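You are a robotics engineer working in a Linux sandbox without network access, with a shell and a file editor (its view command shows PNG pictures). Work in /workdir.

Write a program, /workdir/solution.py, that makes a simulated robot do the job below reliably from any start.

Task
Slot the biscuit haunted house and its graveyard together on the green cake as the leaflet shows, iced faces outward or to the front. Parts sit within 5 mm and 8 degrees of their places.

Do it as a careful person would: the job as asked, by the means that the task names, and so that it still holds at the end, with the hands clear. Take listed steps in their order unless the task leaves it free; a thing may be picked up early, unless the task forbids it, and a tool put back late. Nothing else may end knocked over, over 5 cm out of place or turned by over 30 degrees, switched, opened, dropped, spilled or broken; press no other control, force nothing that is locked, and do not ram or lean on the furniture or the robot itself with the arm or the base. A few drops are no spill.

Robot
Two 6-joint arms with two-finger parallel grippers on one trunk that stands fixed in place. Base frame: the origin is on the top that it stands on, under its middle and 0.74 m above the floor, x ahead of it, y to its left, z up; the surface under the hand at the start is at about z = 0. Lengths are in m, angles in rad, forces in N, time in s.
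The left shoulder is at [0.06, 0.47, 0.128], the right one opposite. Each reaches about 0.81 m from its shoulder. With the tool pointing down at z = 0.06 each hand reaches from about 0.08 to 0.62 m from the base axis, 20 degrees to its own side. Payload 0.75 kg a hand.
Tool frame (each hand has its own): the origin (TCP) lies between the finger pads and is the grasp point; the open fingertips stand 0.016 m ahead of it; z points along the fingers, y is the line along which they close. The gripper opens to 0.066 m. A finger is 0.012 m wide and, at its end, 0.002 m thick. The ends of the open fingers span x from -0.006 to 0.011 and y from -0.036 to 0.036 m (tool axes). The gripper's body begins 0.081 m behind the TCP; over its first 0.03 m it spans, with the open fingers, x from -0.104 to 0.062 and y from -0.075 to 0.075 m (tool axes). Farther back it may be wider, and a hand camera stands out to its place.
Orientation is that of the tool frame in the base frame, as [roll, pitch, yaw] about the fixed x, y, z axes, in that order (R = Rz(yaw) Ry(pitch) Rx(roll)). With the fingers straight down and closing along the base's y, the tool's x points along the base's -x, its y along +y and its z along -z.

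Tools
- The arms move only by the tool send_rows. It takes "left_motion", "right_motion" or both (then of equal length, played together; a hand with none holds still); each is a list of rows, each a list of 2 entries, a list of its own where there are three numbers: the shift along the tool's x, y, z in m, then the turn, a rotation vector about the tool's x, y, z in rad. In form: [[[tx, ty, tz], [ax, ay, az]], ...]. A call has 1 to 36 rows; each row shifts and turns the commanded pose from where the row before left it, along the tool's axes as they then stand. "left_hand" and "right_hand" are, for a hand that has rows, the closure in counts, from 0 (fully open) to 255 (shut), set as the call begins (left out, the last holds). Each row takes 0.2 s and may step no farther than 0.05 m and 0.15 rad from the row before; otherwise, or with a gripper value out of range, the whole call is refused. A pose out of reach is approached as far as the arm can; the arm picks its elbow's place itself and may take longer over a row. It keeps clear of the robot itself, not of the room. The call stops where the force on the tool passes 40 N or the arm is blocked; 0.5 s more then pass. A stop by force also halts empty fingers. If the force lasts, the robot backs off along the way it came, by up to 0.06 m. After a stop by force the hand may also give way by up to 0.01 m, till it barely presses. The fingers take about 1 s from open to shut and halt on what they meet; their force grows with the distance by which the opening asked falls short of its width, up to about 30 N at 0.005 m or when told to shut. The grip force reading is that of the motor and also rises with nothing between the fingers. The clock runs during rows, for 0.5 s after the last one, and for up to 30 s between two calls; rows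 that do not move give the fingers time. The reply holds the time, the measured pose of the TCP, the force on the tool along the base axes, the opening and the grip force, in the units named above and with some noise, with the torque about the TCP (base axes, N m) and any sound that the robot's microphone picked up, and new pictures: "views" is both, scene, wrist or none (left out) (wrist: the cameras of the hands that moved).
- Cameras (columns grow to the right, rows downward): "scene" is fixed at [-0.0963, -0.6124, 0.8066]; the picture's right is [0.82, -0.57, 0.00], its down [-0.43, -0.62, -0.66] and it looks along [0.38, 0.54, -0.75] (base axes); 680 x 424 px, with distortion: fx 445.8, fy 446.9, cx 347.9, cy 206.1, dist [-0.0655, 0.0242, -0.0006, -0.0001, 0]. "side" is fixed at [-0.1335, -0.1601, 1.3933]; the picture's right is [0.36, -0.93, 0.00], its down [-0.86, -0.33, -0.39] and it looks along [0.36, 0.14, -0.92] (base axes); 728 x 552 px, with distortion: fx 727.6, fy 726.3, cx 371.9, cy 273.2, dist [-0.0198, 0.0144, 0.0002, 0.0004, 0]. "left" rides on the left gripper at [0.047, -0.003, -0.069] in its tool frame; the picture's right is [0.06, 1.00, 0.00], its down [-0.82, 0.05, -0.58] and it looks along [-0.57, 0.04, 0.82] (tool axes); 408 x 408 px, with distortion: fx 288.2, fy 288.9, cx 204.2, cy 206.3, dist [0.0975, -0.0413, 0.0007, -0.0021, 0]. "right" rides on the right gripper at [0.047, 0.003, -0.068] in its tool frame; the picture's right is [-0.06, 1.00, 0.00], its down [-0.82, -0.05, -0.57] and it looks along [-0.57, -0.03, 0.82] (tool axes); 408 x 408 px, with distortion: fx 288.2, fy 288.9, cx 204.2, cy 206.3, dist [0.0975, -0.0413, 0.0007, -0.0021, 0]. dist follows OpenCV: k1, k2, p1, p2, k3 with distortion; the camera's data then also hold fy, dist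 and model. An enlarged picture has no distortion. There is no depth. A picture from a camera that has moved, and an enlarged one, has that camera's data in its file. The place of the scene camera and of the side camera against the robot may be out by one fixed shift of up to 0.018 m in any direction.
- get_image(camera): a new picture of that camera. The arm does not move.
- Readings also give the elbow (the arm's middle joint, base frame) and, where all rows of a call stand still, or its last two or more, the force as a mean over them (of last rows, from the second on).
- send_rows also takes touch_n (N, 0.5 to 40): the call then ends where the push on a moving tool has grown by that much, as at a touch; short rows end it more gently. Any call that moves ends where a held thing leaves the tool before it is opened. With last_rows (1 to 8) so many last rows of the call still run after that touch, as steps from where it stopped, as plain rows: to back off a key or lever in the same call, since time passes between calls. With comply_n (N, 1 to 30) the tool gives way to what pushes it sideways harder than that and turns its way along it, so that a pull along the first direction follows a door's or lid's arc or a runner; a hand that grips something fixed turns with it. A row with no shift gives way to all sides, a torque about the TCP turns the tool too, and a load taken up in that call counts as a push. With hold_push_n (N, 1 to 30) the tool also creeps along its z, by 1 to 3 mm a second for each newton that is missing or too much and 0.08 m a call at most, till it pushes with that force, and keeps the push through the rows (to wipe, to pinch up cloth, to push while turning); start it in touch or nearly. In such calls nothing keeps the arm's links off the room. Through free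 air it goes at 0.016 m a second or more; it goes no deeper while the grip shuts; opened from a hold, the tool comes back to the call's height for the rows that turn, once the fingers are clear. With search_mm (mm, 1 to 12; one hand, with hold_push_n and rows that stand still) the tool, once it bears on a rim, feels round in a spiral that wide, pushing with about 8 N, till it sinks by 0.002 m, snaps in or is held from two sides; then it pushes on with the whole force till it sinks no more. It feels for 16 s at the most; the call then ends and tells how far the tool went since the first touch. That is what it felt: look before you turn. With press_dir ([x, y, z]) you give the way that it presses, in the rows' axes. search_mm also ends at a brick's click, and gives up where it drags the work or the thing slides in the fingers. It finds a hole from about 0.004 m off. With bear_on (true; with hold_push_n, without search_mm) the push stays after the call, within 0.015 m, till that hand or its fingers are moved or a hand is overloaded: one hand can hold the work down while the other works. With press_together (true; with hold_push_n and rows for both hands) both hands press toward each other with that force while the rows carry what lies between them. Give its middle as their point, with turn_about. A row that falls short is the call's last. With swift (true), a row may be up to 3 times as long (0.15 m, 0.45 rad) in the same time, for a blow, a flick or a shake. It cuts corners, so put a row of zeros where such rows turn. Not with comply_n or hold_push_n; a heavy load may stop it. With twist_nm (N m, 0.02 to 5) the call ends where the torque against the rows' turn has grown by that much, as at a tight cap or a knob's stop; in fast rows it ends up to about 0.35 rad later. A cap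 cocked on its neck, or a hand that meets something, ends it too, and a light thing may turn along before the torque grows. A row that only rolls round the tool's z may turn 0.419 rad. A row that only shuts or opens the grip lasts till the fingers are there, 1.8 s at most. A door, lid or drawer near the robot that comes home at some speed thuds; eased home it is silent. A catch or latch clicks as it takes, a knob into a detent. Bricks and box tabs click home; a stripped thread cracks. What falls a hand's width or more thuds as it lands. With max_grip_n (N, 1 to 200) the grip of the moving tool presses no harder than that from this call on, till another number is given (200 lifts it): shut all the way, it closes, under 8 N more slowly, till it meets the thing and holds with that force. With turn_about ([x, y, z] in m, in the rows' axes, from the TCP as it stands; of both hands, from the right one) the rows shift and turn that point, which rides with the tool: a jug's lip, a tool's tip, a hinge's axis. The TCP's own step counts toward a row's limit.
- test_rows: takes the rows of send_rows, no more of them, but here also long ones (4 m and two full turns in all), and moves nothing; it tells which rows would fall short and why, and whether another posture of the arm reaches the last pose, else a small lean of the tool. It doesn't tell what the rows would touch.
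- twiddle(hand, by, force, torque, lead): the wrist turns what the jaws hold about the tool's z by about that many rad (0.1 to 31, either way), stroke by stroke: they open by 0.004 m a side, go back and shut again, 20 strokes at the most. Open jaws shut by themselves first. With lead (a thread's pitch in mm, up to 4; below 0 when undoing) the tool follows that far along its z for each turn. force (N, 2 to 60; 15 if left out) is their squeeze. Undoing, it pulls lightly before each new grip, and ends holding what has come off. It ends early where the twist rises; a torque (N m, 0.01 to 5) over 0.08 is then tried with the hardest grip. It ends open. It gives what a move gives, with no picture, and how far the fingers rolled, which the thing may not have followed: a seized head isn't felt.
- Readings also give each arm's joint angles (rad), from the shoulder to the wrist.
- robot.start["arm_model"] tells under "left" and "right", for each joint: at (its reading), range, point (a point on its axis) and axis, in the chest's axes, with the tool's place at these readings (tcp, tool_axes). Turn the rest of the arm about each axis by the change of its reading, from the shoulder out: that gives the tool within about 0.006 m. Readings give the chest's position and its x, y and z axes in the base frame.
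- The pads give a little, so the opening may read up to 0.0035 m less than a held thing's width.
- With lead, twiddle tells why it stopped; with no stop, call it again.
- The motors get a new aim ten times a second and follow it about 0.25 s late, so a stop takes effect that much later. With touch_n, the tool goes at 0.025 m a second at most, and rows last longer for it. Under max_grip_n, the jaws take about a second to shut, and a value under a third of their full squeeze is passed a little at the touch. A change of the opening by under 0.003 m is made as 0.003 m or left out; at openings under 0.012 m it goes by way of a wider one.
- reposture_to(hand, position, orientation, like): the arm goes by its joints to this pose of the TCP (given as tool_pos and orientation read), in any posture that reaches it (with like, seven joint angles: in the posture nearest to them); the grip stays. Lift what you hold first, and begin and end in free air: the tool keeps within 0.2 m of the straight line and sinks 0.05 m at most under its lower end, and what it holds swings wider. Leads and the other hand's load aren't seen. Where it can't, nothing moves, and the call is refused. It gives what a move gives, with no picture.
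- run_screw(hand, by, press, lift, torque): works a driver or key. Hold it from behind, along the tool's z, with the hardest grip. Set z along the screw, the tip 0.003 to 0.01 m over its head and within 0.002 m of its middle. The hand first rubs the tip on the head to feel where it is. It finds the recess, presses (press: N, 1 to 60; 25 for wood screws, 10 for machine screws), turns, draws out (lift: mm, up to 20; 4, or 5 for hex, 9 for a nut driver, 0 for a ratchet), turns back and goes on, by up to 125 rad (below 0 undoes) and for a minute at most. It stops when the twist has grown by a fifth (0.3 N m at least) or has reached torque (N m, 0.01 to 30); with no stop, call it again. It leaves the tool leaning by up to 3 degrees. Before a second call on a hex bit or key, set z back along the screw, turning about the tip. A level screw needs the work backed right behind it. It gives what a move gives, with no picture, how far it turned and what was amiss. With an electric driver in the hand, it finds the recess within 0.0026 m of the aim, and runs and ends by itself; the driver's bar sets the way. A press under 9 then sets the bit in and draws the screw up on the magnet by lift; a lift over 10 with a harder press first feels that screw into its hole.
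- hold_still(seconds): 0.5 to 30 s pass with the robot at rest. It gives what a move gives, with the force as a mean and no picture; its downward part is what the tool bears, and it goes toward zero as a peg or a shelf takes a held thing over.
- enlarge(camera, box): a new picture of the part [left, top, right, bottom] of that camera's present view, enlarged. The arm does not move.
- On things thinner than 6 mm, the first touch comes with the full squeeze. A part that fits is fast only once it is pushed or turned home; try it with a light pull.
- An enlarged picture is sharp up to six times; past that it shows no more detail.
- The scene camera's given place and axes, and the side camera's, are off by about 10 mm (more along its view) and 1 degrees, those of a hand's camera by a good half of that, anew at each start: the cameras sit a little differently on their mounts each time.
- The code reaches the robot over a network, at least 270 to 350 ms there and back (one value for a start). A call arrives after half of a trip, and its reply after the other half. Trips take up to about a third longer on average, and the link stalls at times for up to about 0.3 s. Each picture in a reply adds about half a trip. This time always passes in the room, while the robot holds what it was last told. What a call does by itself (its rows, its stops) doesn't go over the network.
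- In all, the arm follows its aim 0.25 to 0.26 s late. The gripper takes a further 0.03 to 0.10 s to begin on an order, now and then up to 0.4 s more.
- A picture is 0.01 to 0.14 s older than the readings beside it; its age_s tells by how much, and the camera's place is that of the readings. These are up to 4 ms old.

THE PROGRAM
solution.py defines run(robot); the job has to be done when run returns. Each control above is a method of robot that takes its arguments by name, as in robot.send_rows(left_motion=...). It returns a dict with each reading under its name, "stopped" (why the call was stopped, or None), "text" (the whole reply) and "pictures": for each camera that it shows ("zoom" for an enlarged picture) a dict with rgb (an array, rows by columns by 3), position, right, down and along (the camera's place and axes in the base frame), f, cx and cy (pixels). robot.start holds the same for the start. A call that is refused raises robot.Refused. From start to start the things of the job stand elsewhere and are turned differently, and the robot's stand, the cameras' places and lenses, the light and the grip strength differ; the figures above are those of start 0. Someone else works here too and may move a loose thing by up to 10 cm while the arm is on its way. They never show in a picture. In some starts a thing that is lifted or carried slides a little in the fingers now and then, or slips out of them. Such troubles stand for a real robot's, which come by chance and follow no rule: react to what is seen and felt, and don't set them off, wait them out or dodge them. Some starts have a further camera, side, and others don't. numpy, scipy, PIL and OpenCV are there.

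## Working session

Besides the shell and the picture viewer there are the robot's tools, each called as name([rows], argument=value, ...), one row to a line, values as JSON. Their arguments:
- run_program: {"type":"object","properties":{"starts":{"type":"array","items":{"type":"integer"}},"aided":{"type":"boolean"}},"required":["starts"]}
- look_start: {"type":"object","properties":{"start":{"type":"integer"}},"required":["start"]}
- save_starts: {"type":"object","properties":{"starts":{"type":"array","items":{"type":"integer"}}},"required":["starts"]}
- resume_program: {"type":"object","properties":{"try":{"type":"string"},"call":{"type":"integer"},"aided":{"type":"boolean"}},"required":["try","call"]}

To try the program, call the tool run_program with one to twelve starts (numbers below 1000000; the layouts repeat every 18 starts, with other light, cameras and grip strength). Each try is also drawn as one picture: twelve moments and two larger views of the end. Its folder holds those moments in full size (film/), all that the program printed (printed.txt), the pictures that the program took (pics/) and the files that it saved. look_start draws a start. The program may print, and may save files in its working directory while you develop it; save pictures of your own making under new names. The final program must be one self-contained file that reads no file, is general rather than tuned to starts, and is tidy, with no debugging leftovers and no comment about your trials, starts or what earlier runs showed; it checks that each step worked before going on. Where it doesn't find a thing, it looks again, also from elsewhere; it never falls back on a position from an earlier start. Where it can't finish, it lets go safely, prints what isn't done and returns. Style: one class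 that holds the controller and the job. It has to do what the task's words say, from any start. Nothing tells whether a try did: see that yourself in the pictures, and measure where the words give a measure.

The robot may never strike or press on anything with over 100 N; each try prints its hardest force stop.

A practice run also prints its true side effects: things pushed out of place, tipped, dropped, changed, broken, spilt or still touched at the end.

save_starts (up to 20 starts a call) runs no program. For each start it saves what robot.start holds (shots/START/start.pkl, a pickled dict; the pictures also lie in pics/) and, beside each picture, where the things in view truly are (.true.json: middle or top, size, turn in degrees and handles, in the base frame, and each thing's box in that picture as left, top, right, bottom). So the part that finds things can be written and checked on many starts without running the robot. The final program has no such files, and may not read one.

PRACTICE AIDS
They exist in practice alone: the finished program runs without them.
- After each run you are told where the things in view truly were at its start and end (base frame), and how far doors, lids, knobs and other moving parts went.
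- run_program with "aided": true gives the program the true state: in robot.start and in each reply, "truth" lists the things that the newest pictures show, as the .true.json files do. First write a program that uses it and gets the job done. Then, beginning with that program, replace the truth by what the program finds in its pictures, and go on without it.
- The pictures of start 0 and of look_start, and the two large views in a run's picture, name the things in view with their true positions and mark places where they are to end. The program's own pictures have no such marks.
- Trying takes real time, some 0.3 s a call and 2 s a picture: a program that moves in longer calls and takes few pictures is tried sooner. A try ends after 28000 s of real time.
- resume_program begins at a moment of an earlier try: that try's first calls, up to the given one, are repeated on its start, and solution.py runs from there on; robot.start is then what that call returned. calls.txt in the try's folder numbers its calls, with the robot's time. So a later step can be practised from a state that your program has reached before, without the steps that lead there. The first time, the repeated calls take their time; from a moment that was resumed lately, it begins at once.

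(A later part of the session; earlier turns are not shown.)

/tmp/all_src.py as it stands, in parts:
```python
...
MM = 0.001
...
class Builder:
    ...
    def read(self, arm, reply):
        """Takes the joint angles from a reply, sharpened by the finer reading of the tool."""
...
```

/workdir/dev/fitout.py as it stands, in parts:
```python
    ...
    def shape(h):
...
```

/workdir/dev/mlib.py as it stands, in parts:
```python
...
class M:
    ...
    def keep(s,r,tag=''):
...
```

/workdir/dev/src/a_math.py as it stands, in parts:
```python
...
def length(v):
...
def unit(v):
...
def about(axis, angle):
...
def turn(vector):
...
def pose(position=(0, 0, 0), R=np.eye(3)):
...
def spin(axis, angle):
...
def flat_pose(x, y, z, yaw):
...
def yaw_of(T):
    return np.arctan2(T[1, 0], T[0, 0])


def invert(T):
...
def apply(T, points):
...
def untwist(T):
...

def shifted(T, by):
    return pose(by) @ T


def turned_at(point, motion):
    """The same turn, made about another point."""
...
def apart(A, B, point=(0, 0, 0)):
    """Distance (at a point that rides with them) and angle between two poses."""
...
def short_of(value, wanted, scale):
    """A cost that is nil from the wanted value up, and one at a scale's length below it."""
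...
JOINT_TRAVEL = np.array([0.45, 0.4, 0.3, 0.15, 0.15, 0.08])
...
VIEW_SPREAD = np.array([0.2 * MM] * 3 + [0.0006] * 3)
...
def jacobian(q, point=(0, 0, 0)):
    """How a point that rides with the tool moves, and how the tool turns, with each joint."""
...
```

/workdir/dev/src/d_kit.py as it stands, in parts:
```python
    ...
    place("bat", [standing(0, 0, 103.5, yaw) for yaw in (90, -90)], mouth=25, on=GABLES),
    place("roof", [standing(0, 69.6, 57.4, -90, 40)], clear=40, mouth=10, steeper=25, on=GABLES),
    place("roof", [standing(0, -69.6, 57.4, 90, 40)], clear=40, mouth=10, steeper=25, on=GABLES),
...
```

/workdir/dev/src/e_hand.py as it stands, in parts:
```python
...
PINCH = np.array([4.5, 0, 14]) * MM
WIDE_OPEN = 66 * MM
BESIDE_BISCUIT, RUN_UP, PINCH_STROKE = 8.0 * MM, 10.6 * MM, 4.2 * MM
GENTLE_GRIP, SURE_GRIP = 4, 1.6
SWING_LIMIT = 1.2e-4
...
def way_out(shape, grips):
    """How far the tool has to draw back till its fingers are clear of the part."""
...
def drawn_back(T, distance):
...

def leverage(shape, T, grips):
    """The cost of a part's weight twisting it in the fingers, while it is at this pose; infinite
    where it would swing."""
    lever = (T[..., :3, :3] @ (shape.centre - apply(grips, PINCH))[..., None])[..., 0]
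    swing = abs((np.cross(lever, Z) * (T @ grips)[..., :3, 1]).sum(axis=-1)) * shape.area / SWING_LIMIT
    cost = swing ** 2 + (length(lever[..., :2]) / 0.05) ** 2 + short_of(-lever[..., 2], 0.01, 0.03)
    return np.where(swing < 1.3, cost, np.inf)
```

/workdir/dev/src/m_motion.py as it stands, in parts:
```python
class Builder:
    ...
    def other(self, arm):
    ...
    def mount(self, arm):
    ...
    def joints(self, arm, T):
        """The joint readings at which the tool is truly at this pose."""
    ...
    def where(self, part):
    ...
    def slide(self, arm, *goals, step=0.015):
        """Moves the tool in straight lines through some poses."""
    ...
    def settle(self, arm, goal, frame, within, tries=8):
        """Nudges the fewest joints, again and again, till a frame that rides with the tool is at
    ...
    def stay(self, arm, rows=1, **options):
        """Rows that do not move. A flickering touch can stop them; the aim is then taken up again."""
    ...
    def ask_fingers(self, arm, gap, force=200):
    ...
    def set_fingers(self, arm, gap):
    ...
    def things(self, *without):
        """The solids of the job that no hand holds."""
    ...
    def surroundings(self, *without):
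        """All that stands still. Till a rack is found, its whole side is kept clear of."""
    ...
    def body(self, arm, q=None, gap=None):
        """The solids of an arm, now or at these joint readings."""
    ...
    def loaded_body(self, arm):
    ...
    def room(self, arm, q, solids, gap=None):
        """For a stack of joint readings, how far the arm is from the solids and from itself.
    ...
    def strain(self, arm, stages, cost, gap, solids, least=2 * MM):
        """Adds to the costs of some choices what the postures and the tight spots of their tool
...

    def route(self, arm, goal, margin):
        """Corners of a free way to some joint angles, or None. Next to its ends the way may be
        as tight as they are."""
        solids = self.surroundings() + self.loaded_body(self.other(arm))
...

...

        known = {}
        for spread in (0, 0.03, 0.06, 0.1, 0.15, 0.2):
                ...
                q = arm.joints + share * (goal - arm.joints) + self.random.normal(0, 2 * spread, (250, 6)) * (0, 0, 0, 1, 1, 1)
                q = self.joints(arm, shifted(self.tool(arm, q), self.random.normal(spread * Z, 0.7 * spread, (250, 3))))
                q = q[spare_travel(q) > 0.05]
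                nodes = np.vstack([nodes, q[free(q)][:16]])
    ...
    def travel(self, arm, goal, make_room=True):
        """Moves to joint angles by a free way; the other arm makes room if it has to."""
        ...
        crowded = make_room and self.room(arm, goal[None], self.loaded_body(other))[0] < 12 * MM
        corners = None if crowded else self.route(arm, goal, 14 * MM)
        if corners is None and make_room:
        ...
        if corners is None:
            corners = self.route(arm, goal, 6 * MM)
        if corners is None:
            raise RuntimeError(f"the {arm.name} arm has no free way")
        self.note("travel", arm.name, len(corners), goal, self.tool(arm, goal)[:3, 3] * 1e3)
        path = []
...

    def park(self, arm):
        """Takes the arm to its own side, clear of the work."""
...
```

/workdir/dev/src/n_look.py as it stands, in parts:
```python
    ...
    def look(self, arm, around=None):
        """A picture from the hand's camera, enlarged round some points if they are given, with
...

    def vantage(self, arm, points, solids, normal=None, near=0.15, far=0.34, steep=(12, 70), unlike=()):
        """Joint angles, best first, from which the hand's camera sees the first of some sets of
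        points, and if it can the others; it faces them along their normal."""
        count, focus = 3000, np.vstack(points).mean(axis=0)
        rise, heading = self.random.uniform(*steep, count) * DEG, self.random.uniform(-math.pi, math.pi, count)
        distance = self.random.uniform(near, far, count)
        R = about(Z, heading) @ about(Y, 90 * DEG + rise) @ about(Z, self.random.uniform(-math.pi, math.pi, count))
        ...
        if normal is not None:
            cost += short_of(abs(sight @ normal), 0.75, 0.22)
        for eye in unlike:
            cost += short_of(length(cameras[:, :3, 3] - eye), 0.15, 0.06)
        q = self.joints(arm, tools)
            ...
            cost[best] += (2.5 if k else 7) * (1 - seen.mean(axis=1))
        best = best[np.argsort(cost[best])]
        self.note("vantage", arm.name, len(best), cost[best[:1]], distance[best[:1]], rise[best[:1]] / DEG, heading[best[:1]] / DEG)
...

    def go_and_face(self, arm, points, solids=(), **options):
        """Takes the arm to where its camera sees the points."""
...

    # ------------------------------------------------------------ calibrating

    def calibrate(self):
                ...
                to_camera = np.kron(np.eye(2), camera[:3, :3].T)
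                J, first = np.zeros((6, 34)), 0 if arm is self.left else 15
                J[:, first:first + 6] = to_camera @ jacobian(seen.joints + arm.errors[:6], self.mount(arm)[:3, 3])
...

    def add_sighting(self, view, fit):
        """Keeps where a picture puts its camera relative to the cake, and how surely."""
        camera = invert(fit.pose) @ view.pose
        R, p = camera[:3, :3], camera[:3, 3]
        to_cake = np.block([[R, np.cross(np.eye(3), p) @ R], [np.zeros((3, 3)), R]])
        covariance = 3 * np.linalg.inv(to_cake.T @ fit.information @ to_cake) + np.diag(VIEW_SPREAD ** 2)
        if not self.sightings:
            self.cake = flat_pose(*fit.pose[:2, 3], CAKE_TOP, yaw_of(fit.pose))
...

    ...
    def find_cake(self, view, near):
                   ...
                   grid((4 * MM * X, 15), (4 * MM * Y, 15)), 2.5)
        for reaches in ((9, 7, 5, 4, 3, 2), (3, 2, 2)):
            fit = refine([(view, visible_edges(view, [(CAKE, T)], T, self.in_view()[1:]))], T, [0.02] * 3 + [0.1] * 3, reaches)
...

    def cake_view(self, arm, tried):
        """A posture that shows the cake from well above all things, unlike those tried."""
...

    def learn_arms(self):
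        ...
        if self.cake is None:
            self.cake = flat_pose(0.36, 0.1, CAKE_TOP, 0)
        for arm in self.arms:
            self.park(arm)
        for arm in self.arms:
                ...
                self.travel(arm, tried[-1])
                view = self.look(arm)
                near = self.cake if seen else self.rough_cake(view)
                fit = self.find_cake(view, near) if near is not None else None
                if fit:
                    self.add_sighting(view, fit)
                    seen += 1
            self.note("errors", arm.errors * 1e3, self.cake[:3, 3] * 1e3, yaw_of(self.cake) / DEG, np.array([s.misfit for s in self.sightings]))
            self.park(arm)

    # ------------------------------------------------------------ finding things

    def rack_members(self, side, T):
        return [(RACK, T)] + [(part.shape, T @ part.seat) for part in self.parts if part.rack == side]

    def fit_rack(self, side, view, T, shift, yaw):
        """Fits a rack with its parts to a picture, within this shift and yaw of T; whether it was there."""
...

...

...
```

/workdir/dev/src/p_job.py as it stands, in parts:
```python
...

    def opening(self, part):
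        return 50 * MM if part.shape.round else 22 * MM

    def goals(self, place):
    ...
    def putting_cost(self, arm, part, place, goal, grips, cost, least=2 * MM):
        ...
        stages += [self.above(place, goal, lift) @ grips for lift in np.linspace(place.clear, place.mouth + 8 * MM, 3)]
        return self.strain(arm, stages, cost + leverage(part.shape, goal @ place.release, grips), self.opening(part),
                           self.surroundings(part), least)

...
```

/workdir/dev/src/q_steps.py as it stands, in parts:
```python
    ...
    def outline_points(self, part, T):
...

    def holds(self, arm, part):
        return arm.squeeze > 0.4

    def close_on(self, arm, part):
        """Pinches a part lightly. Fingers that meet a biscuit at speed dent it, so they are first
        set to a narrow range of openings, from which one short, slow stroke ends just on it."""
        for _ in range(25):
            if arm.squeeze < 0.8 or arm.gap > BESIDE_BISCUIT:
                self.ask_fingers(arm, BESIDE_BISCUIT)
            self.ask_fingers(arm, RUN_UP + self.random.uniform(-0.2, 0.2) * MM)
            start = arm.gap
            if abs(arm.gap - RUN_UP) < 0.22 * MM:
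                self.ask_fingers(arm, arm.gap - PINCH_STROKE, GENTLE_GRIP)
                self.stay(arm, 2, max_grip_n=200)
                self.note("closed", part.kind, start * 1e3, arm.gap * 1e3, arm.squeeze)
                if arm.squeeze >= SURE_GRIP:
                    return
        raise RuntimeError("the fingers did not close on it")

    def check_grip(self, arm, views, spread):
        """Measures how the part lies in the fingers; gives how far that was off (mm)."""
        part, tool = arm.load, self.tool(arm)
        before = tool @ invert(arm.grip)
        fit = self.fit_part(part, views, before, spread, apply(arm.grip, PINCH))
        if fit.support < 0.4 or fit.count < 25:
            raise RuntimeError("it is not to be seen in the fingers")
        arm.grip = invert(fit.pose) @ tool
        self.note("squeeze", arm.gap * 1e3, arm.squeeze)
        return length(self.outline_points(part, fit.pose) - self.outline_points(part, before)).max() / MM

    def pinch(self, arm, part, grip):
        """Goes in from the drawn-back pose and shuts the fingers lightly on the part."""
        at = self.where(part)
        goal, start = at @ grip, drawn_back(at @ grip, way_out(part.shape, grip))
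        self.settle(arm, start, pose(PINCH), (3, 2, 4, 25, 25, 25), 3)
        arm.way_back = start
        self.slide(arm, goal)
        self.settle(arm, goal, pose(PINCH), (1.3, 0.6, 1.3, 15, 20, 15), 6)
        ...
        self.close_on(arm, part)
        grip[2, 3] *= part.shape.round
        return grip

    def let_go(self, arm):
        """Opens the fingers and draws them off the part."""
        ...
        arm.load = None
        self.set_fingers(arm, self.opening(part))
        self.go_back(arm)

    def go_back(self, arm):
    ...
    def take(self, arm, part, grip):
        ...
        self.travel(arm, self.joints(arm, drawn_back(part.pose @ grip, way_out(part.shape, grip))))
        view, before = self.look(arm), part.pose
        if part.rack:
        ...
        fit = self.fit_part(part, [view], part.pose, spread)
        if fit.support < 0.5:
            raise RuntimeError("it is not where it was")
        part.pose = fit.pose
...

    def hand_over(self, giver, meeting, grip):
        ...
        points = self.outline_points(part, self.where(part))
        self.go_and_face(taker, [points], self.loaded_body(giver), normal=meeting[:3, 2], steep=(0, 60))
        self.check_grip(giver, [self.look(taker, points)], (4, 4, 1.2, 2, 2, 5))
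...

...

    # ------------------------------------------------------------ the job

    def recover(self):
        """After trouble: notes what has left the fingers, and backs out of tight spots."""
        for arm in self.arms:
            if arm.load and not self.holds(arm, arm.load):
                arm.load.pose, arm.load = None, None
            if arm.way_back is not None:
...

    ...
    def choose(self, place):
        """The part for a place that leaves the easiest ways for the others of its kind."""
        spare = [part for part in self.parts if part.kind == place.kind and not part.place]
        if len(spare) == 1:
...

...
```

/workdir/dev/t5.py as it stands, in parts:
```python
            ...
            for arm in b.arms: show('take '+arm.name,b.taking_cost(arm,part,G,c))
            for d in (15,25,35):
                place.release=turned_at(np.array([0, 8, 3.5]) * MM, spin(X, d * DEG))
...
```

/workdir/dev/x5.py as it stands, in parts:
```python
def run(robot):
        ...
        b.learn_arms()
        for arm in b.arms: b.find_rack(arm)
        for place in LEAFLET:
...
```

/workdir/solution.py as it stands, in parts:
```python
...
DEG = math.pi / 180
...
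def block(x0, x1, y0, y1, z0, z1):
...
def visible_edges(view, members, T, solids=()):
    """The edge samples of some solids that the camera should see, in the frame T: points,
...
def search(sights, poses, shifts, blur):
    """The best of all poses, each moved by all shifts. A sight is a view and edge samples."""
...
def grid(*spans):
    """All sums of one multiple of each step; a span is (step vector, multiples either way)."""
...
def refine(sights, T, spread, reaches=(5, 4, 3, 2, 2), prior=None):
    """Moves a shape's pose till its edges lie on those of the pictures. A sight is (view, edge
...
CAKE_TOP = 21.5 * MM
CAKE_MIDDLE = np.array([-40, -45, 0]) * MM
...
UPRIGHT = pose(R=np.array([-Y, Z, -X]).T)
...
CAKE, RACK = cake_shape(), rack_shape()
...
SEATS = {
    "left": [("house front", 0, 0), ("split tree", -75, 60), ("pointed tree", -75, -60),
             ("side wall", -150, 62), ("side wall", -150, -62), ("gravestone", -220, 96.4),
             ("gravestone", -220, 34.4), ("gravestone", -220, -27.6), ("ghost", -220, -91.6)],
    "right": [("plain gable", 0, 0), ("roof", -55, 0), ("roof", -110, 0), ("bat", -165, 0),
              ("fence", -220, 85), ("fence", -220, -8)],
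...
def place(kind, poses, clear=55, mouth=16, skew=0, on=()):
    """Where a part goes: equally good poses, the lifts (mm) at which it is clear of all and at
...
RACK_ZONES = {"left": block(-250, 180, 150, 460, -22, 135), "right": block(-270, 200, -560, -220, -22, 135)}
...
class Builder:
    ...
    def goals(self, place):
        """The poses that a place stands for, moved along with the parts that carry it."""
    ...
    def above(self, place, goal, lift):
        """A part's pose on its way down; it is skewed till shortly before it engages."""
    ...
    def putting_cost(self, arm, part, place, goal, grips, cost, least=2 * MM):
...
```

```bash
cd /workdir/dev; python - <<'EOF'
def sub(f,a,b):
    s=open('src/'+f).read(); assert s.count(a)==1,(f,a,s.count(a)); open('src/'+f,'w').write(s.replace(a,b))
sub('p_job.py','''    def opening(self, part):
        return 50 * MM if part.shape.round else 22 * MM
''','''    def opening(self, part, leaving=False):
        """How wide the fingers stand when they go in on a part, or when they leave it."""
        return 50 * MM if part.shape.round else 14 * MM if leaving else 22 * MM
''')
sub('p_job.py',"place.release, grips), self.opening(part),","place.release, grips), self.opening(part, True),")
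EOF
sed -i 's/for d in (15,25,35)/for d in (26,28,30,32)/' t5.py; python t5.py 2 | grep left; sed -i 's/steeper=25/steeper=30/' src/d_kit.py;  python t4.py roof 0 1 2 3 4 5 6 7 8 9 10 11 12 13 14 15 16 17
```

```text
    take left 521 [  0   0   0   0   0   0   0   1 196 201 111  12] 0.6 [-2. 85.  0.] 44
    put 26 left 12 [0 1 0 0 1 7 3 0 0 0 0 0] 3.1 [-6. 89.  0.] -14
    put 28 left 404 [34 50 52 51 51 76 73 17  0  0  0  0] 1.1 [-6. 87.  0.] 9
    put 30 left 1251 [ 55 109 110 167 216 244 263  81   0   0   0   0] 0.2 [-1. 86.  0.] 3
    put 32 left 1399 [ 81 132 124 184 235 251 280  97   3   0   0   0] 0.2 [-1. 86.  0.] 3
    take left 468 [  0   0   0   0   0   0   0   0  92 216 124  36] 0.7 [ 2. 85.  0.] 50
    put 26 left 24 [ 0  0  0  0  1 10  8  2  0  0  2  1] 1.8 [-1. 89.  0.] 13
    put 28 left 431 [ 0  0  0 13 45 75 79 53 40 43 54 28] 0.6 [ 3. 88.  0.] -12
    put 30 left 1311 [  0   0   0  39 147 251 244 211 136 119 101  57] 0.2 [ 0. 86.  0.] -10
    put 32 left 1445 [  0   0   0  28 148 263 252 234 150 143 125  87] 0.2 [ 1. 82.  0.] -1
layout 0 [0.38 0.04]
  roof         right   2.1 [ 4. 72.] -67 1.6s
  roof         right   1.0 [ 1. 76.] 35 0.3s
layout 1 [0.36 0.1 ]
  roof         right   9.1 [-1. 87.] 21 HAND [ 9. 63.] -59 [ 0.25 -0.01  0.06] 2.9s
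  roof         right   3.9 [-3. 73.] 50 0.3s
layout 2 [0.34 0.19]
  roof         right   9.4 [-10.  88.] 11 HAND [ 7. 71.] -68 [ 0.28 -0.03  0.1 ] 3.2s
  roof         left    1.5 [-2. 87.] 50 0.4s
layout 3 [0.34 0.07]
  roof         right   9.1 [-2. 87.] 31 HAND [ 8. 67.] -58 [0.17 0.11 0.07] 2.8s
  roof         right   1.5 [-1. 77.] 39 0.3s
layout 4 [0.38 0.09]
  roof         right   8.9 [-5. 88.] 21 HAND [ 9. 67.] -57 [ 0.3  -0.13  0.08] 2.8s
  roof         right   3.7 [-4. 74.] 54 0.3s
layout 5 [0.37 0.06]
  roof         right   8.9 [-8. 62.] 48 HAND [ 4. 86.] -20 [ 0.25 -0.03  0.07] 2.9s
  roof         right   1.4 [ 1. 78.] 42 0.3s
layout 6 [0.38 0.11]
  roof         right   8.7 [-3. 89.] 25 HAND [ 7. 70.] -68 [0.18 0.06 0.09] 2.7s
  roof         right   4.8 [-2. 74.] 56 0.3s
layout 7 [0.36 0.07]
  roof         right   9.0 [-5. 88.] 34 HAND [ 5. 70.] -70 [0.2  0.1  0.08] 2.9s
  roof         right   1.1 [-0. 76.] 44 0.3s
layout 8 [0.38 0.2 ]
  roof         right   8.9 [-3. 87.] 18 HAND [ 9. 64.] -59 [0.19 0.09 0.07] 3.4s
  roof         left    1.2 [-1. 83.] 48 0.4s
layout 9 [0.4  0.06]
  roof         right   9.0 [ 1. 86.] 23 HAND [ 9. 64.] -60 [ 0.17 -0.13  0.12] 3.1s
  roof         right   1.8 [ 3. 84.] 41 0.3s
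layout 10 [0.32 0.05]
  roof         right   2.7 [ 1. 75.] -41 1.7s
  roof         right   0.9 [-1. 75.] 43 0.4s
layout 11 [0.36 0.11]
  roof         right   8.9 [-5. 89.] 23 HAND [ 6. 70.] -66 [0.19 0.03 0.1 ] 3.5s
  roof         right   5.9 [-6. 74.] 52 0.3s
layout 12 [0.38 0.09]
  roof         right   9.0 [-3. 85.] 36 HAND [ 9. 66.] -64 [ 0.25 -0.04  0.09] 2.6s
  roof         right   2.3 [-3. 73.] 56 0.3s
layout 13 [0.39 0.2 ]
  roof         right   9.6 [-0. 89.] 16 HAND [12. 65.] -53 [ 0.18 -0.14  0.19] 2.9s
  roof         left    1.2 [ 2. 82.] 52 0.3s
layout 14 [0.32 0.15]
  roof         right   9.5 [-2. 86.] 31 HAND [12. 63.] -46 [ 0.25 -0.12  0.08] 3.0s
  roof         left    2.3 [-4. 79.] 65 0.3s
layout 15 [0.38 0.2 ]
  roof         right   9.5 [-6. 88.] 8 HAND [11. 71.] -61 [ 0.2  -0.02  0.09] 2.8s
  roof         left    3.4 [-4. 77.] 68 0.3s
layout 16 [0.38 0.21]
  roof         right   9.2 [-1. 89.] 17 HAND [ 8. 63.] -64 [ 0.29 -0.01  0.1 ] 2.8s
  roof         left    1.2 [ 1. 74.] 44 0.3s
layout 17 [0.32 0.06]
  roof         right   9.0 [-11.  58.] 51 HAND [-2. 86.] -16 [0.16 0.07 0.09] 3.0s
  roof         right   1.1 [ 0. 75.] 37 0.4s
```

```bash
cd /workdir/dev; python - <<'EOF'
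def sub(f,a,b):
    s=open('src/'+f).read(); assert s.count(a)==1,(f,a,s.count(a)); open('src/'+f,'w').write(s.replace(a,b))
def between(f,a,b,new):
    s=open('src/'+f).read(); i=s.index(a); j=s.index(b,i) if b else len(s); open('src/'+f,'w').write(s[:i]+new+s[j:])
between('e_hand.py','def leverage',None,'''def squared(grip):
    """The nearest grip in which the fingers lie flat on a biscuit's faces."""
    y, z = Z * np.sign(grip[2, 1]), unit(grip[:3, 2] * (1, 1, 0))
    return pose(apply(grip, PINCH) * (1, 1, 0), np.array([np.cross(y, z), y, z]).T) @ pose(-PINCH)


def lever(shape, T, grips):
    """The way from the pinch to the centre of mass, for a part at this pose."""
    return (T[..., :3, :3] @ (shape.centre - apply(grips, PINCH))[..., None])[..., 0]


def swing(shape, T, grips):
    """How hard a part's weight turns it between the fingers; at one, a light pinch still holds."""
    torque = np.cross(lever(shape, T, grips), Z) * shape.area
    return abs((torque * (T @ grips)[..., :3, 1]).sum(axis=-1)) / SWING_LIMIT


def leverage(shape, T, grips):
    """The cost of a part's weight twisting it in the fingers."""
    arm, turning = lever(shape, T, grips), swing(shape, T, grips)
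    cost = turning ** 2 + short_of(1.1, turning, 0.1) + (length(arm[..., :2]) / 0.05) ** 2
    return np.where(turning < 1.8, cost + short_of(-arm[..., 2], 0.01, 0.03), np.inf)
''')
between('m_motion.py','    def route(','        known = {}','''    def route(self, arm, goal, margin, steady):
        """Corners of a free way to some joint angles, or None. Next to its ends the way may be
        as tight as they are. On a steady way the load does not swing."""
        solids = self.surroundings() + self.loaded_body(self.other(arm))
        nodes = np.array([arm.joints, goal])
        tight = self.room(arm, nodes, solids) - 1.5 * MM
        steady = steady and arm.load is not None and arm.load.shape.area > 0.003

        def turning(q):
            return swing(arm.load.shape, self.tool(arm, q) @ invert(arm.grip), arm.grip)

        def free(q):
            away = length((q[:, None] - nodes[:2]) * JOINT_TRAVEL)
            clear = self.room(arm, q, solids) > np.minimum((tight + 0.12 * away).min(axis=1), margin)
            return clear & (turning(q) < max(turning(nodes[:2]).max(), 1) + 0.3) if steady else clear

''')
sub('m_motion.py','''                q = self.joints(arm, shifted(self.tool(arm, q), self.random.normal(spread * Z, 0.7 * spread, (250, 3))))
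''','''                tools = shifted(self.tool(arm, q), self.random.normal(spread * Z, 0.7 * spread, (250, 3)))
                if steady:
                    T = tools @ invert(arm.grip)
                    tools = pose(T[:, :3, 3], about(Z, yaw_of(T) + 90 * DEG)) @ UPRIGHT @ arm.grip
                q = self.joints(arm, tools)
''')
sub('a_math.py',"np.arctan2(T[1, 0], T[0, 0])","np.arctan2(T[..., 1, 0], T[..., 0, 0])")
s=open('src/m_motion.py').read().replace("goal, 14 * MM)","goal, 14 * MM, True)").replace("goal, 6 * MM)","goal, 6 * MM, False)");open('src/m_motion.py','w').write(s)
sub('m_motion.py','self.note("travel", arm.name, len(corners), goal, self.tool(arm, goal)[:3, 3] * 1e3)','self.note("travel", arm.name, len(corners), self.tool(arm, goal)[:3, 3] * 1e3)')

# ---- looking
between('n_look.py','    def vantage(','        count, focus','''    def vantage(self, arm, points, solids, normal=None, facing=0.75, reach=(0.15, 0.34), steep=(12, 70), unlike=()):
        """Joint angles from which the hand's camera sees the first of some sets of points, and if
        it can the others. It faces them along their normal, and from another side than some eyes."""
''')
sub('n_look.py',"self.random.uniform(near, far, count)","self.random.uniform(*reach, count)")
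sub('n_look.py',"short_of(abs(sight @ normal), 0.75, 0.22)","short_of(abs(sight @ normal), facing, 0.22)")
sub('n_look.py',"short_of(length(cameras[:, :3, 3] - eye), 0.15, 0.06)","short_of(length(sight - unit(focus - eye)), 0.9, 0.2)")
between('n_look.py','        best = best[np.argsort(cost[best])]','    # ------------------------------------------------------------ calibrating','''        if not len(best):
            raise RuntimeError(f"the {arm.name} camera cannot get a view")
        best = best[np.argmin(cost[best])]
        self.note("vantage", arm.name, cost[best], distance[best], round(rise[best] / DEG), round(heading[best] / DEG))
        return q[best]

    def look_from(self, arm, q, around=None):
        self.set_fingers(arm, WIDE_OPEN)
        self.travel(arm, q, make_room=not self.other(arm).load)
        return self.look(arm, around)

    def two_looks(self, arm, points, solids, normal, **options):
        """Pictures of some sets of points from two sides. The hand stays where it faces them."""
        solids, around = self.surroundings() + solids, np.vstack(points)
        facing = self.vantage(arm, points, solids, normal, **options)
        eye = (self.tool(arm, facing) @ self.mount(arm))[:3, 3]
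        aside = self.vantage(arm, points, solids, normal, facing=0.45, unlike=[eye], **options)
        return [self.look_from(arm, q, around) for q in (aside, facing)]

    def in_view(self):
        """All solids of the job that may hide one another."""
        return self.things() + [(arm.load.shape, self.where(arm.load)) for arm in self.arms if arm.load]

    def cake_sights(self, view, T):
        return [(view, visible_edges(view, [(CAKE, T)], T, self.in_view()[1:]))]

    def true_up(self, view):
        """Corrects a picture's pose by the cake's edges in it."""
        fit = refine(self.cake_sights(view, self.cake), self.cake, [0.7 * MM] * 3 + [0.002] * 3)
        self.note("true up", view.arm.name, round(fit.support, 2), fit.count, untwist(invert(self.cake) @ fit.pose) * 1e3)
        view.pose = self.cake @ invert(fit.pose) @ view.pose
        return view

    def fit_part(self, part, views, T, spread, frame=None, prior=None):
        """Fits a part's pose to pictures, starting from T. It may differ from the prior by about the
        spread: mm along, and degrees about, the axes of a frame. Both are T if left out."""
        spread, frame = np.array(spread) * np.repeat([MM, DEG], 3), T if frame is None else frame
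        inner, others = invert(frame) @ T, self.things(part)
        prior = frame if prior is None else prior @ invert(inner)

        def sights(F):
            solid = (part.shape, F @ inner)
            return [(view, visible_edges(view, [solid], F, others + [solid])) for view in views]

        def fitted(F):
            F = refine(sights(F), F, spread, (7, 5, 4, 3), prior).pose
            return refine(sights(F), F, spread, (3, 2, 2), prior)

        fits = [fitted(frame)]
        if fits[0].support < 0.72:
            size = length(np.cross(apply(inner, part.shape.balls[:, :3])[:, None], np.eye(3))).max(axis=0)
            turns = grid(*[(axis * 3 * MM / r, int(2.5 * s * r / (3 * MM))) for axis, r, s in zip(np.eye(3), size, spread[3:])])
            shifts = grid(*[(axis * 2 * MM, int(2.5 * s / (2 * MM))) for axis, s in zip(frame[:3, :3].T, spread)])
            fits.append(fitted(search(sights(frame), [frame @ pose(R=turn(v)) for v in turns], shifts, 2.5)))
        fit = fits[-1] if fits[-1].support > fits[0].support + 0.03 else fits[0]
        self.note("fit", part.kind, [round(f.support, 2) for f in fits], fit.count, untwist(invert(frame) @ fit.pose) * np.repeat([1e3, 1 / DEG], 3))
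        fit.pose = fit.pose @ inner
        self.keep("fit", views, part.kind, T, fit.pose, others)
        return fit

''')
between('n_look.py','                J, first = np.zeros((6, 34))','    def add_sighting','''                J, first = np.zeros((6, 38)), 0 if arm is self.left else 17
                J[:, first:first + 6] = to_camera @ jacobian(seen.joints + arm.errors[:6], self.mount(arm)[:3, 3])
                J[:, first + 6:first + 12] = np.eye(6)
                J[:, first + 12:first + 17] = carried(invert(camera) @ pose(arm.shoulder))[:, :5]
                J[:, 34:] = -carried(invert(camera) @ self.cake)[:, [0, 1, 2, 5]]
                seen.misfit = math.sqrt(miss @ seen.weight @ miss / 6)
                weight = seen.weight / (1 + (seen.misfit / 2) ** 2)
                H, g = H + J.T @ weight @ J, g + J.T @ weight @ miss
            step = -np.linalg.solve(H, g)
            self.left.errors, self.right.errors = self.left.errors + step[:17], self.right.errors + step[17:34]
            self.scene = self.cake = self.cake @ flat_pose(*step[34:])

''')
sub('n_look.py','''        R, p = camera[:3, :3], camera[:3, 3]
        to_cake = np.block([[R, np.cross(np.eye(3), p) @ R], [np.zeros((3, 3)), R]])
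        covariance = 3 * np.linalg.inv(to_cake.T @ fit.information @ to_cake) + np.diag(VIEW_SPREAD ** 2)
''','''        covariance = np.linalg.inv(carried(camera).T @ fit.information @ carried(camera)) + np.diag(VIEW_SPREAD ** 2)
''')
sub('a_math.py','def shifted(T, by):','''def carried(T):
    """Takes a small shift and turn from the frame T to the frame in which T is given."""
    R = T[:3, :3]
    return np.block([[R, np.cross(np.eye(3), T[:3, 3]) @ R], [np.zeros((3, 3)), R]])


def shifted(T, by):''')
between('n_look.py','        for reaches in ((9, 7, 5, 4, 3, 2), (3, 2, 2)):','    def cake_view','''        return self.fit_cake(view, T)

    def fit_cake(self, view, near):
        """The cake's pose in a picture, or None."""
        T = near
        for reaches in ((9, 7, 5, 4, 3, 2), (3, 2, 2)):
            fit = refine(self.cake_sights(view, T), T, [0.02] * 3 + [0.1] * 3, reaches)
            T = fit.pose
        self.note("cake", view.arm.name, round(fit.support, 2), fit.count, untwist(invert(near) @ fit.pose) * 1e3)
        return fit if fit.support > 0.6 and fit.count > 120 else None

''')
sub('n_look.py','''            self.cake = flat_pose(0.36, 0.1, CAKE_TOP, 0)
''','''            self.cake = flat_pose(0.36, 0.1, CAKE_TOP, 0)
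        self.scene = self.cake
''')
sub('n_look.py','''    # ------------------------------------------------------------ finding things
''','''    def hone(self, arm):
        """Sharpens an arm's calibration by looks at the cake from close by, all round."""
        for k in range(10):
            middle = apply(self.cake, CAKE_MIDDLE + self.random.uniform(-1, 1, 3) * (0.04, 0.06, 0))
            points, rise = middle + grid((0.04 * X, 1), (0.04 * Y, 1)) + 3 * MM * Z, (25, 45, 65)[k % 3]
            view = self.look_from(arm, self.vantage(arm, [points], self.surroundings(), about(Z, 2 * k) @ X,
                                                    steep=(rise - 8, rise + 8)))
            shifts = grid((1.3 * MM * view.pose[:3, 0], 7), (1.3 * MM * view.pose[:3, 1], 7))
            fit = self.fit_cake(view, search(self.cake_sights(view, self.cake), [self.cake], shifts, 1.6))
            if fit:
                self.add_sighting(view, fit)
        self.note("errors", arm.errors * 1e3, self.cake[:3, 3] * 1e3, yaw_of(self.cake) / DEG, np.array([s.misfit for s in self.sightings if s.arm is arm]))
        self.park(arm)

    # ------------------------------------------------------------ finding things
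''')
between('n_look.py','    def fit_rack(',None,'''    def rack_sights(self, side, view, T):
        members = [(RACK, T)] + [(part.shape, T @ part.seat) for part in self.parts if part.rack == side]
        return [(view, visible_edges(view, members, T, members))]

    def fit_rack(self, side, view, T, least):
        """Fits a rack with its parts to a picture, starting from T; whether it was there."""
        start = T
        for reaches in ((7, 5, 4, 3), (3, 2, 2)):
            fit = refine(self.rack_sights(side, view, T), T, (4 * MM, 4 * MM, 0.5 * MM, 0.001, 0.001, 0.02), reaches)
            T = flat_pose(*fit.pose[:2, 3], 0, yaw_of(fit.pose))
        self.note("rack", side, round(fit.support, 2), fit.count, untwist(invert(start) @ T) * 1e3)
        self.keep("rack", [view], side, start, T, [(RACK, T)] + [(p.shape, T @ p.seat) for p in self.parts if p.rack == side])
        if fit.support < least:
            return False
        self.racks[side] = T
        for part in self.parts:
            if part.rack == side:
                part.pose = T @ part.seat
        return True

    def find_rack(self, side):
        """Looks for the rack on one side of the cake."""
        arm, eyes = self.left if side == "left" else self.right, []
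        near = self.racks.get(side, self.scene @ pose((RACK_ZONES[side].middle - RACK.middle) * (1, 1, 0) - CAKE_TOP * Z))
        poses = [near @ turned_at(RACK.middle, spin(Z, yaw)) for yaw in np.arange(-30, 31, 2) * DEG]
        points = apply(near, RACK.middle + grid((0.06 * X, 2), (0.06 * Y, 2)) + 0.04 * Z)
        for _ in range(4):
            view = self.look_from(arm, self.vantage(arm, [points], self.surroundings(), reach=(0.3, 0.38),
                                                    steep=(50, 75), unlike=eyes))
            T = search(self.rack_sights(side, view, near), poses, grid((4 * MM * X, 27), (4 * MM * Y, 27)), 2.5)
            if self.fit_rack(side, view, T, 0.5):
                return
            eyes.append(view.pose[:3, 3])
        raise RuntimeError(f"the {side} rack is not to be seen")
''')
sub('n_look.py','''    def rack_members(self, side, T):
        return [(RACK, T)] + [(part.shape, T @ part.seat) for part in self.parts if part.rack == side]

''','')

# ---- steps
between('q_steps.py','    def close_on(','    def pinch(','''    def close_on(self, arm, part):
        """Pinches a part lightly. Fingers that meet a biscuit at speed dent it, so they are first
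        set to a narrow range of openings, from which one short, slow stroke ends just on it."""
        enough, empty = SURE_GRIP + 60 * part.shape.area, 0
        for _ in range(40):
            if arm.squeeze < 0.8 or arm.gap > BESIDE_BISCUIT:
                self.ask_fingers(arm, BESIDE_BISCUIT)
            self.ask_fingers(arm, RUN_UP + self.random.uniform(-0.2, 0.2) * MM)
            start = arm.gap
            if abs(arm.gap - RUN_UP) < 0.22 * MM:
                self.ask_fingers(arm, arm.gap - PINCH_STROKE, GENTLE_GRIP)
                self.stay(arm, 2, max_grip_n=200)
                self.note("closed", part.kind, start * 1e3, arm.gap * 1e3, arm.squeeze)
                if arm.squeeze >= max(enough, SURE_GRIP):
                    return
                enough, empty = enough - 0.1, empty + (arm.gap < 5.7 * MM and not self.holds(arm))
                if empty == 2:
                    break
        raise RuntimeError("the fingers did not close on it")

    def check_grip(self, arm, views, spread, afresh=False):
        """Measures how the load lies in the fingers, within a spread in the tool's axes; gives how
        far that was off. Afresh, it is expected to lie flat between them."""
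        part, tool = arm.load, self.tool(arm)
        before = tool @ invert(arm.grip)
        prior = tool @ invert(squared(arm.grip)) if afresh and not part.shape.round else None
        fit = self.fit_part(part, views, before, spread, tool @ pose(PINCH), prior)
        if fit.support < 0.5 or fit.count < 25:
            raise RuntimeError("it is not to be seen in the fingers")
        arm.grip = invert(fit.pose) @ tool
        self.note("grip", arm.squeeze, untwist(invert(pose(PINCH)) @ invert(arm.grip) @ squared(arm.grip) @ pose(PINCH))[[1, 3, 5]] * (1e3, 1 / DEG, 1 / DEG))
        return length(self.outline_points(part, fit.pose) - self.outline_points(part, before)).max()

''')
sub('q_steps.py',"def holds(self, arm, part):","def holds(self, arm):")
sub('q_steps.py',"self.holds(arm, arm.load)","self.holds(arm)")
sub('q_steps.py','''        grip[2, 3] *= part.shape.round
        return grip
''','''        return grip if part.shape.round else squared(grip)
''')
sub('q_steps.py','''        self.set_fingers(arm, self.opening(part))
        self.go_back(arm)''','''        self.set_fingers(arm, self.opening(part, True))
        self.go_back(arm)''')
between('q_steps.py','        view, before = self.look(arm), part.pose','        if fit.support < 0.5:\n            raise RuntimeError("it is not where','''        view = self.look(arm)
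        if part.rack and not self.fit_rack(part.rack, view, self.racks[part.rack], 0.38):
            self.find_rack(part.rack)
            raise RuntimeError("its rack is not where it was")
        spread = (2, 2, 2, 4, 4, 4) if part.shape.round else (1.5, 0.5, 1.0, 3, 1, 0.5)
        fit = self.fit_part(part, [view], part.pose, spread)
''')
between('q_steps.py','        self.go_and_face(taker','    # ------------------------------------------------------------ the job','''        views = self.two_looks(taker, [points], self.loaded_body(giver), self.face(part, meeting), steep=(0, 60))
        self.check_grip(giver, views, (3, 1.5, 3, 3, 10, 1), afresh=True)
        goal, gap = self.where(part) @ grip, self.opening(part)
        if not np.isfinite(self.strain(taker, [goal[None]], [0], gap, self.body(giver, gap=gap), 0)[0]):
            raise RuntimeError("the hands would meet")
        self.set_fingers(taker, gap)
        self.travel(taker, self.joints(taker, drawn_back(goal, way_out(part.shape, grip))), make_room=False)
        taker.grip = self.pinch(taker, part, grip)
        taker.load, taker.way_back = part, None
        self.let_go(giver)

    def face(self, part, T):
        return None if part.shape.round else T[:3, 2]

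    def post_watcher(self, arm, place, goal):
        """Measures the load and what will carry it, and leaves the free hand where it sees the load
        go into its place. Gives the points to watch."""
        part = arm.load
        mouth = self.above(place, goal, place.mouth + 3 * MM)
        tools = [self.tool(arm), mouth @ arm.grip, goal @ place.release @ arm.grip]
        tools.append(drawn_back(tools[-1], way_out(part.shape, arm.grip)))
        solids = [(part.shape, mouth)] + [s for T in tools for s in self.body(arm, self.joints(arm, T), self.opening(part))]
        edges = apply(self.cake, CAKE.edges[:, :3])
        nearby = edges[np.argsort(length(edges - goal[:3, 3]))[:120:6]] + 2 * MM * Z
        points = [self.outline_points(part, mouth), nearby, self.outline_points(part, self.where(part))]
        views = [self.true_up(view) for view in self.two_looks(self.other(arm), points, solids, self.face(part, goal))]
        for carrier in self.parts:
            if carrier.kind in place.on:
                meant = self.cake @ carrier.place.poses[0]
                carrier.pose = self.fit_part(carrier, views, carrier.pose, (0.3, 0.3, 0.3, 0.7, 0.3, 0.2), prior=meant).pose
        self.check_grip(arm, views, (3, 0.5, 3, 3, 10, 0.7), afresh=True)
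        return np.vstack([points[0], nearby, self.outline_points(part, goal)])

    def put(self, arm, place, choice):
        """Lowers the load into its place, lets go, and checks that it sits there."""
        part, goal = arm.load, self.goals(place)[choice]

        def at(lift):
            return self.above(place, goal, lift) @ arm.grip

        def bring(lift, within, step=8 * MM):
            self.slide(arm, at(lift), step=step)
            self.settle(arm, at(lift), invert(arm.grip), within)

        def watch():
            return [self.true_up(self.look(self.other(arm), around))]

        def slipped():
            return self.check_grip(arm, watch(), (2, 0.25, 2, 0.5, 3, 0.3)) > 1.5 * MM

        self.travel(arm, self.joints(arm, at(place.clear)))
        around = self.post_watcher(arm, place, goal)
        goal = self.goals(place)[choice]
        if not np.isfinite(self.putting_cost(arm, part, place, goal, arm.grip[None], [0], 0)[0]):
            raise RuntimeError("it has shifted in the fingers")
        arm.way_back = at(place.clear)
        bring(place.clear, (2, 4, 2, 20, 20, 20))
        if place.skew:
            self.slide(arm, at(place.mouth + 8 * MM))
            slipped()
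            bring(place.mouth + 8 * MM, (0.6, 1.5, 0.9, 15, 20, 8))
        for _ in range(3):
            self.slide(arm, at(place.mouth + 4 * MM), step=6 * MM)
            if not slipped():
                break
        self.settle(arm, at(place.mouth + 2 * MM), invert(arm.grip), (0.4, 0.9, 0.4, 10, 8, 8))
        for depth in (8 * MM, 11 * MM):
            self.slide(arm, at(max(place.mouth - depth, 0.5 * MM)), step=3 * MM)
            blocked = slipped()
            lift = (self.where(part) - goal @ place.release)[2, 3]
            self.note("found", untwist(invert(goal @ place.release) @ self.where(part)) * 1e3)
            if blocked or lift < place.mouth - 3.5 * MM:
                break
        if lift >= place.mouth - 3.5 * MM:
            raise RuntimeError("it does not go in")
        for lift in np.linspace(lift, 1 * MM, 2 + int(lift / 0.02))[1:]:
            bring(lift, (1.0, 1.0, 1.0, 15, 20, 15), 5 * MM)
        self.let_go(arm)
        fit = self.fit_part(part, watch(), goal, (1.5, 2, 0.5, 2, 1, 2))
        off, askew = apart(fit.pose, goal, part.shape.centre)
        self.note("PLACED", part.kind, fit.support, untwist(invert(goal) @ fit.pose) * np.repeat([1e3, 1 / DEG], 3))
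        part.pose = fit.pose
        if fit.support < 0.45 or off > 3.5 * MM or (askew > 5 * DEG and not part.shape.round):
            raise RuntimeError("it does not sit right")
        part.place = place

''')
sub('q_steps.py','''        for arm in self.arms:
            self.find_rack(arm)
''','''        for side in SEATS:
            self.find_rack(side)
        for arm in self.arms:
            self.hone(arm)
''')
sub('q_steps.py',"if part.kind == place.kind and not part.place]","if part.kind == place.kind and not part.place and part.pose is not None]\n        if not spare:\n            raise RuntimeError('none is left')")
EOF
python - <<'EOF'
s=open('/workdir/dev/x5.py').read().replace("for arm in b.arms: b.find_rack(arm)","for side in SEATS: b.find_rack(side)\n        for arm in b.arms: b.hone(arm)");open('/workdir/dev/x5.py','w').write(s)
EOF
./build.sh x5.py; python -m pyflakes /workdir/solution.py 2>&1 | head; grep -n "to_camera" src/n_look.py
```

```text
1678 /workdir/solution.py
python3.13: No module named pyflakes
125:                to_camera = np.kron(np.eye(2), camera[:3, :3].T)
127:                J[:, first:first + 6] = to_camera @ jacobian(seen.joints + arm.errors[:6], self.mount(arm)[:3, 3])
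```

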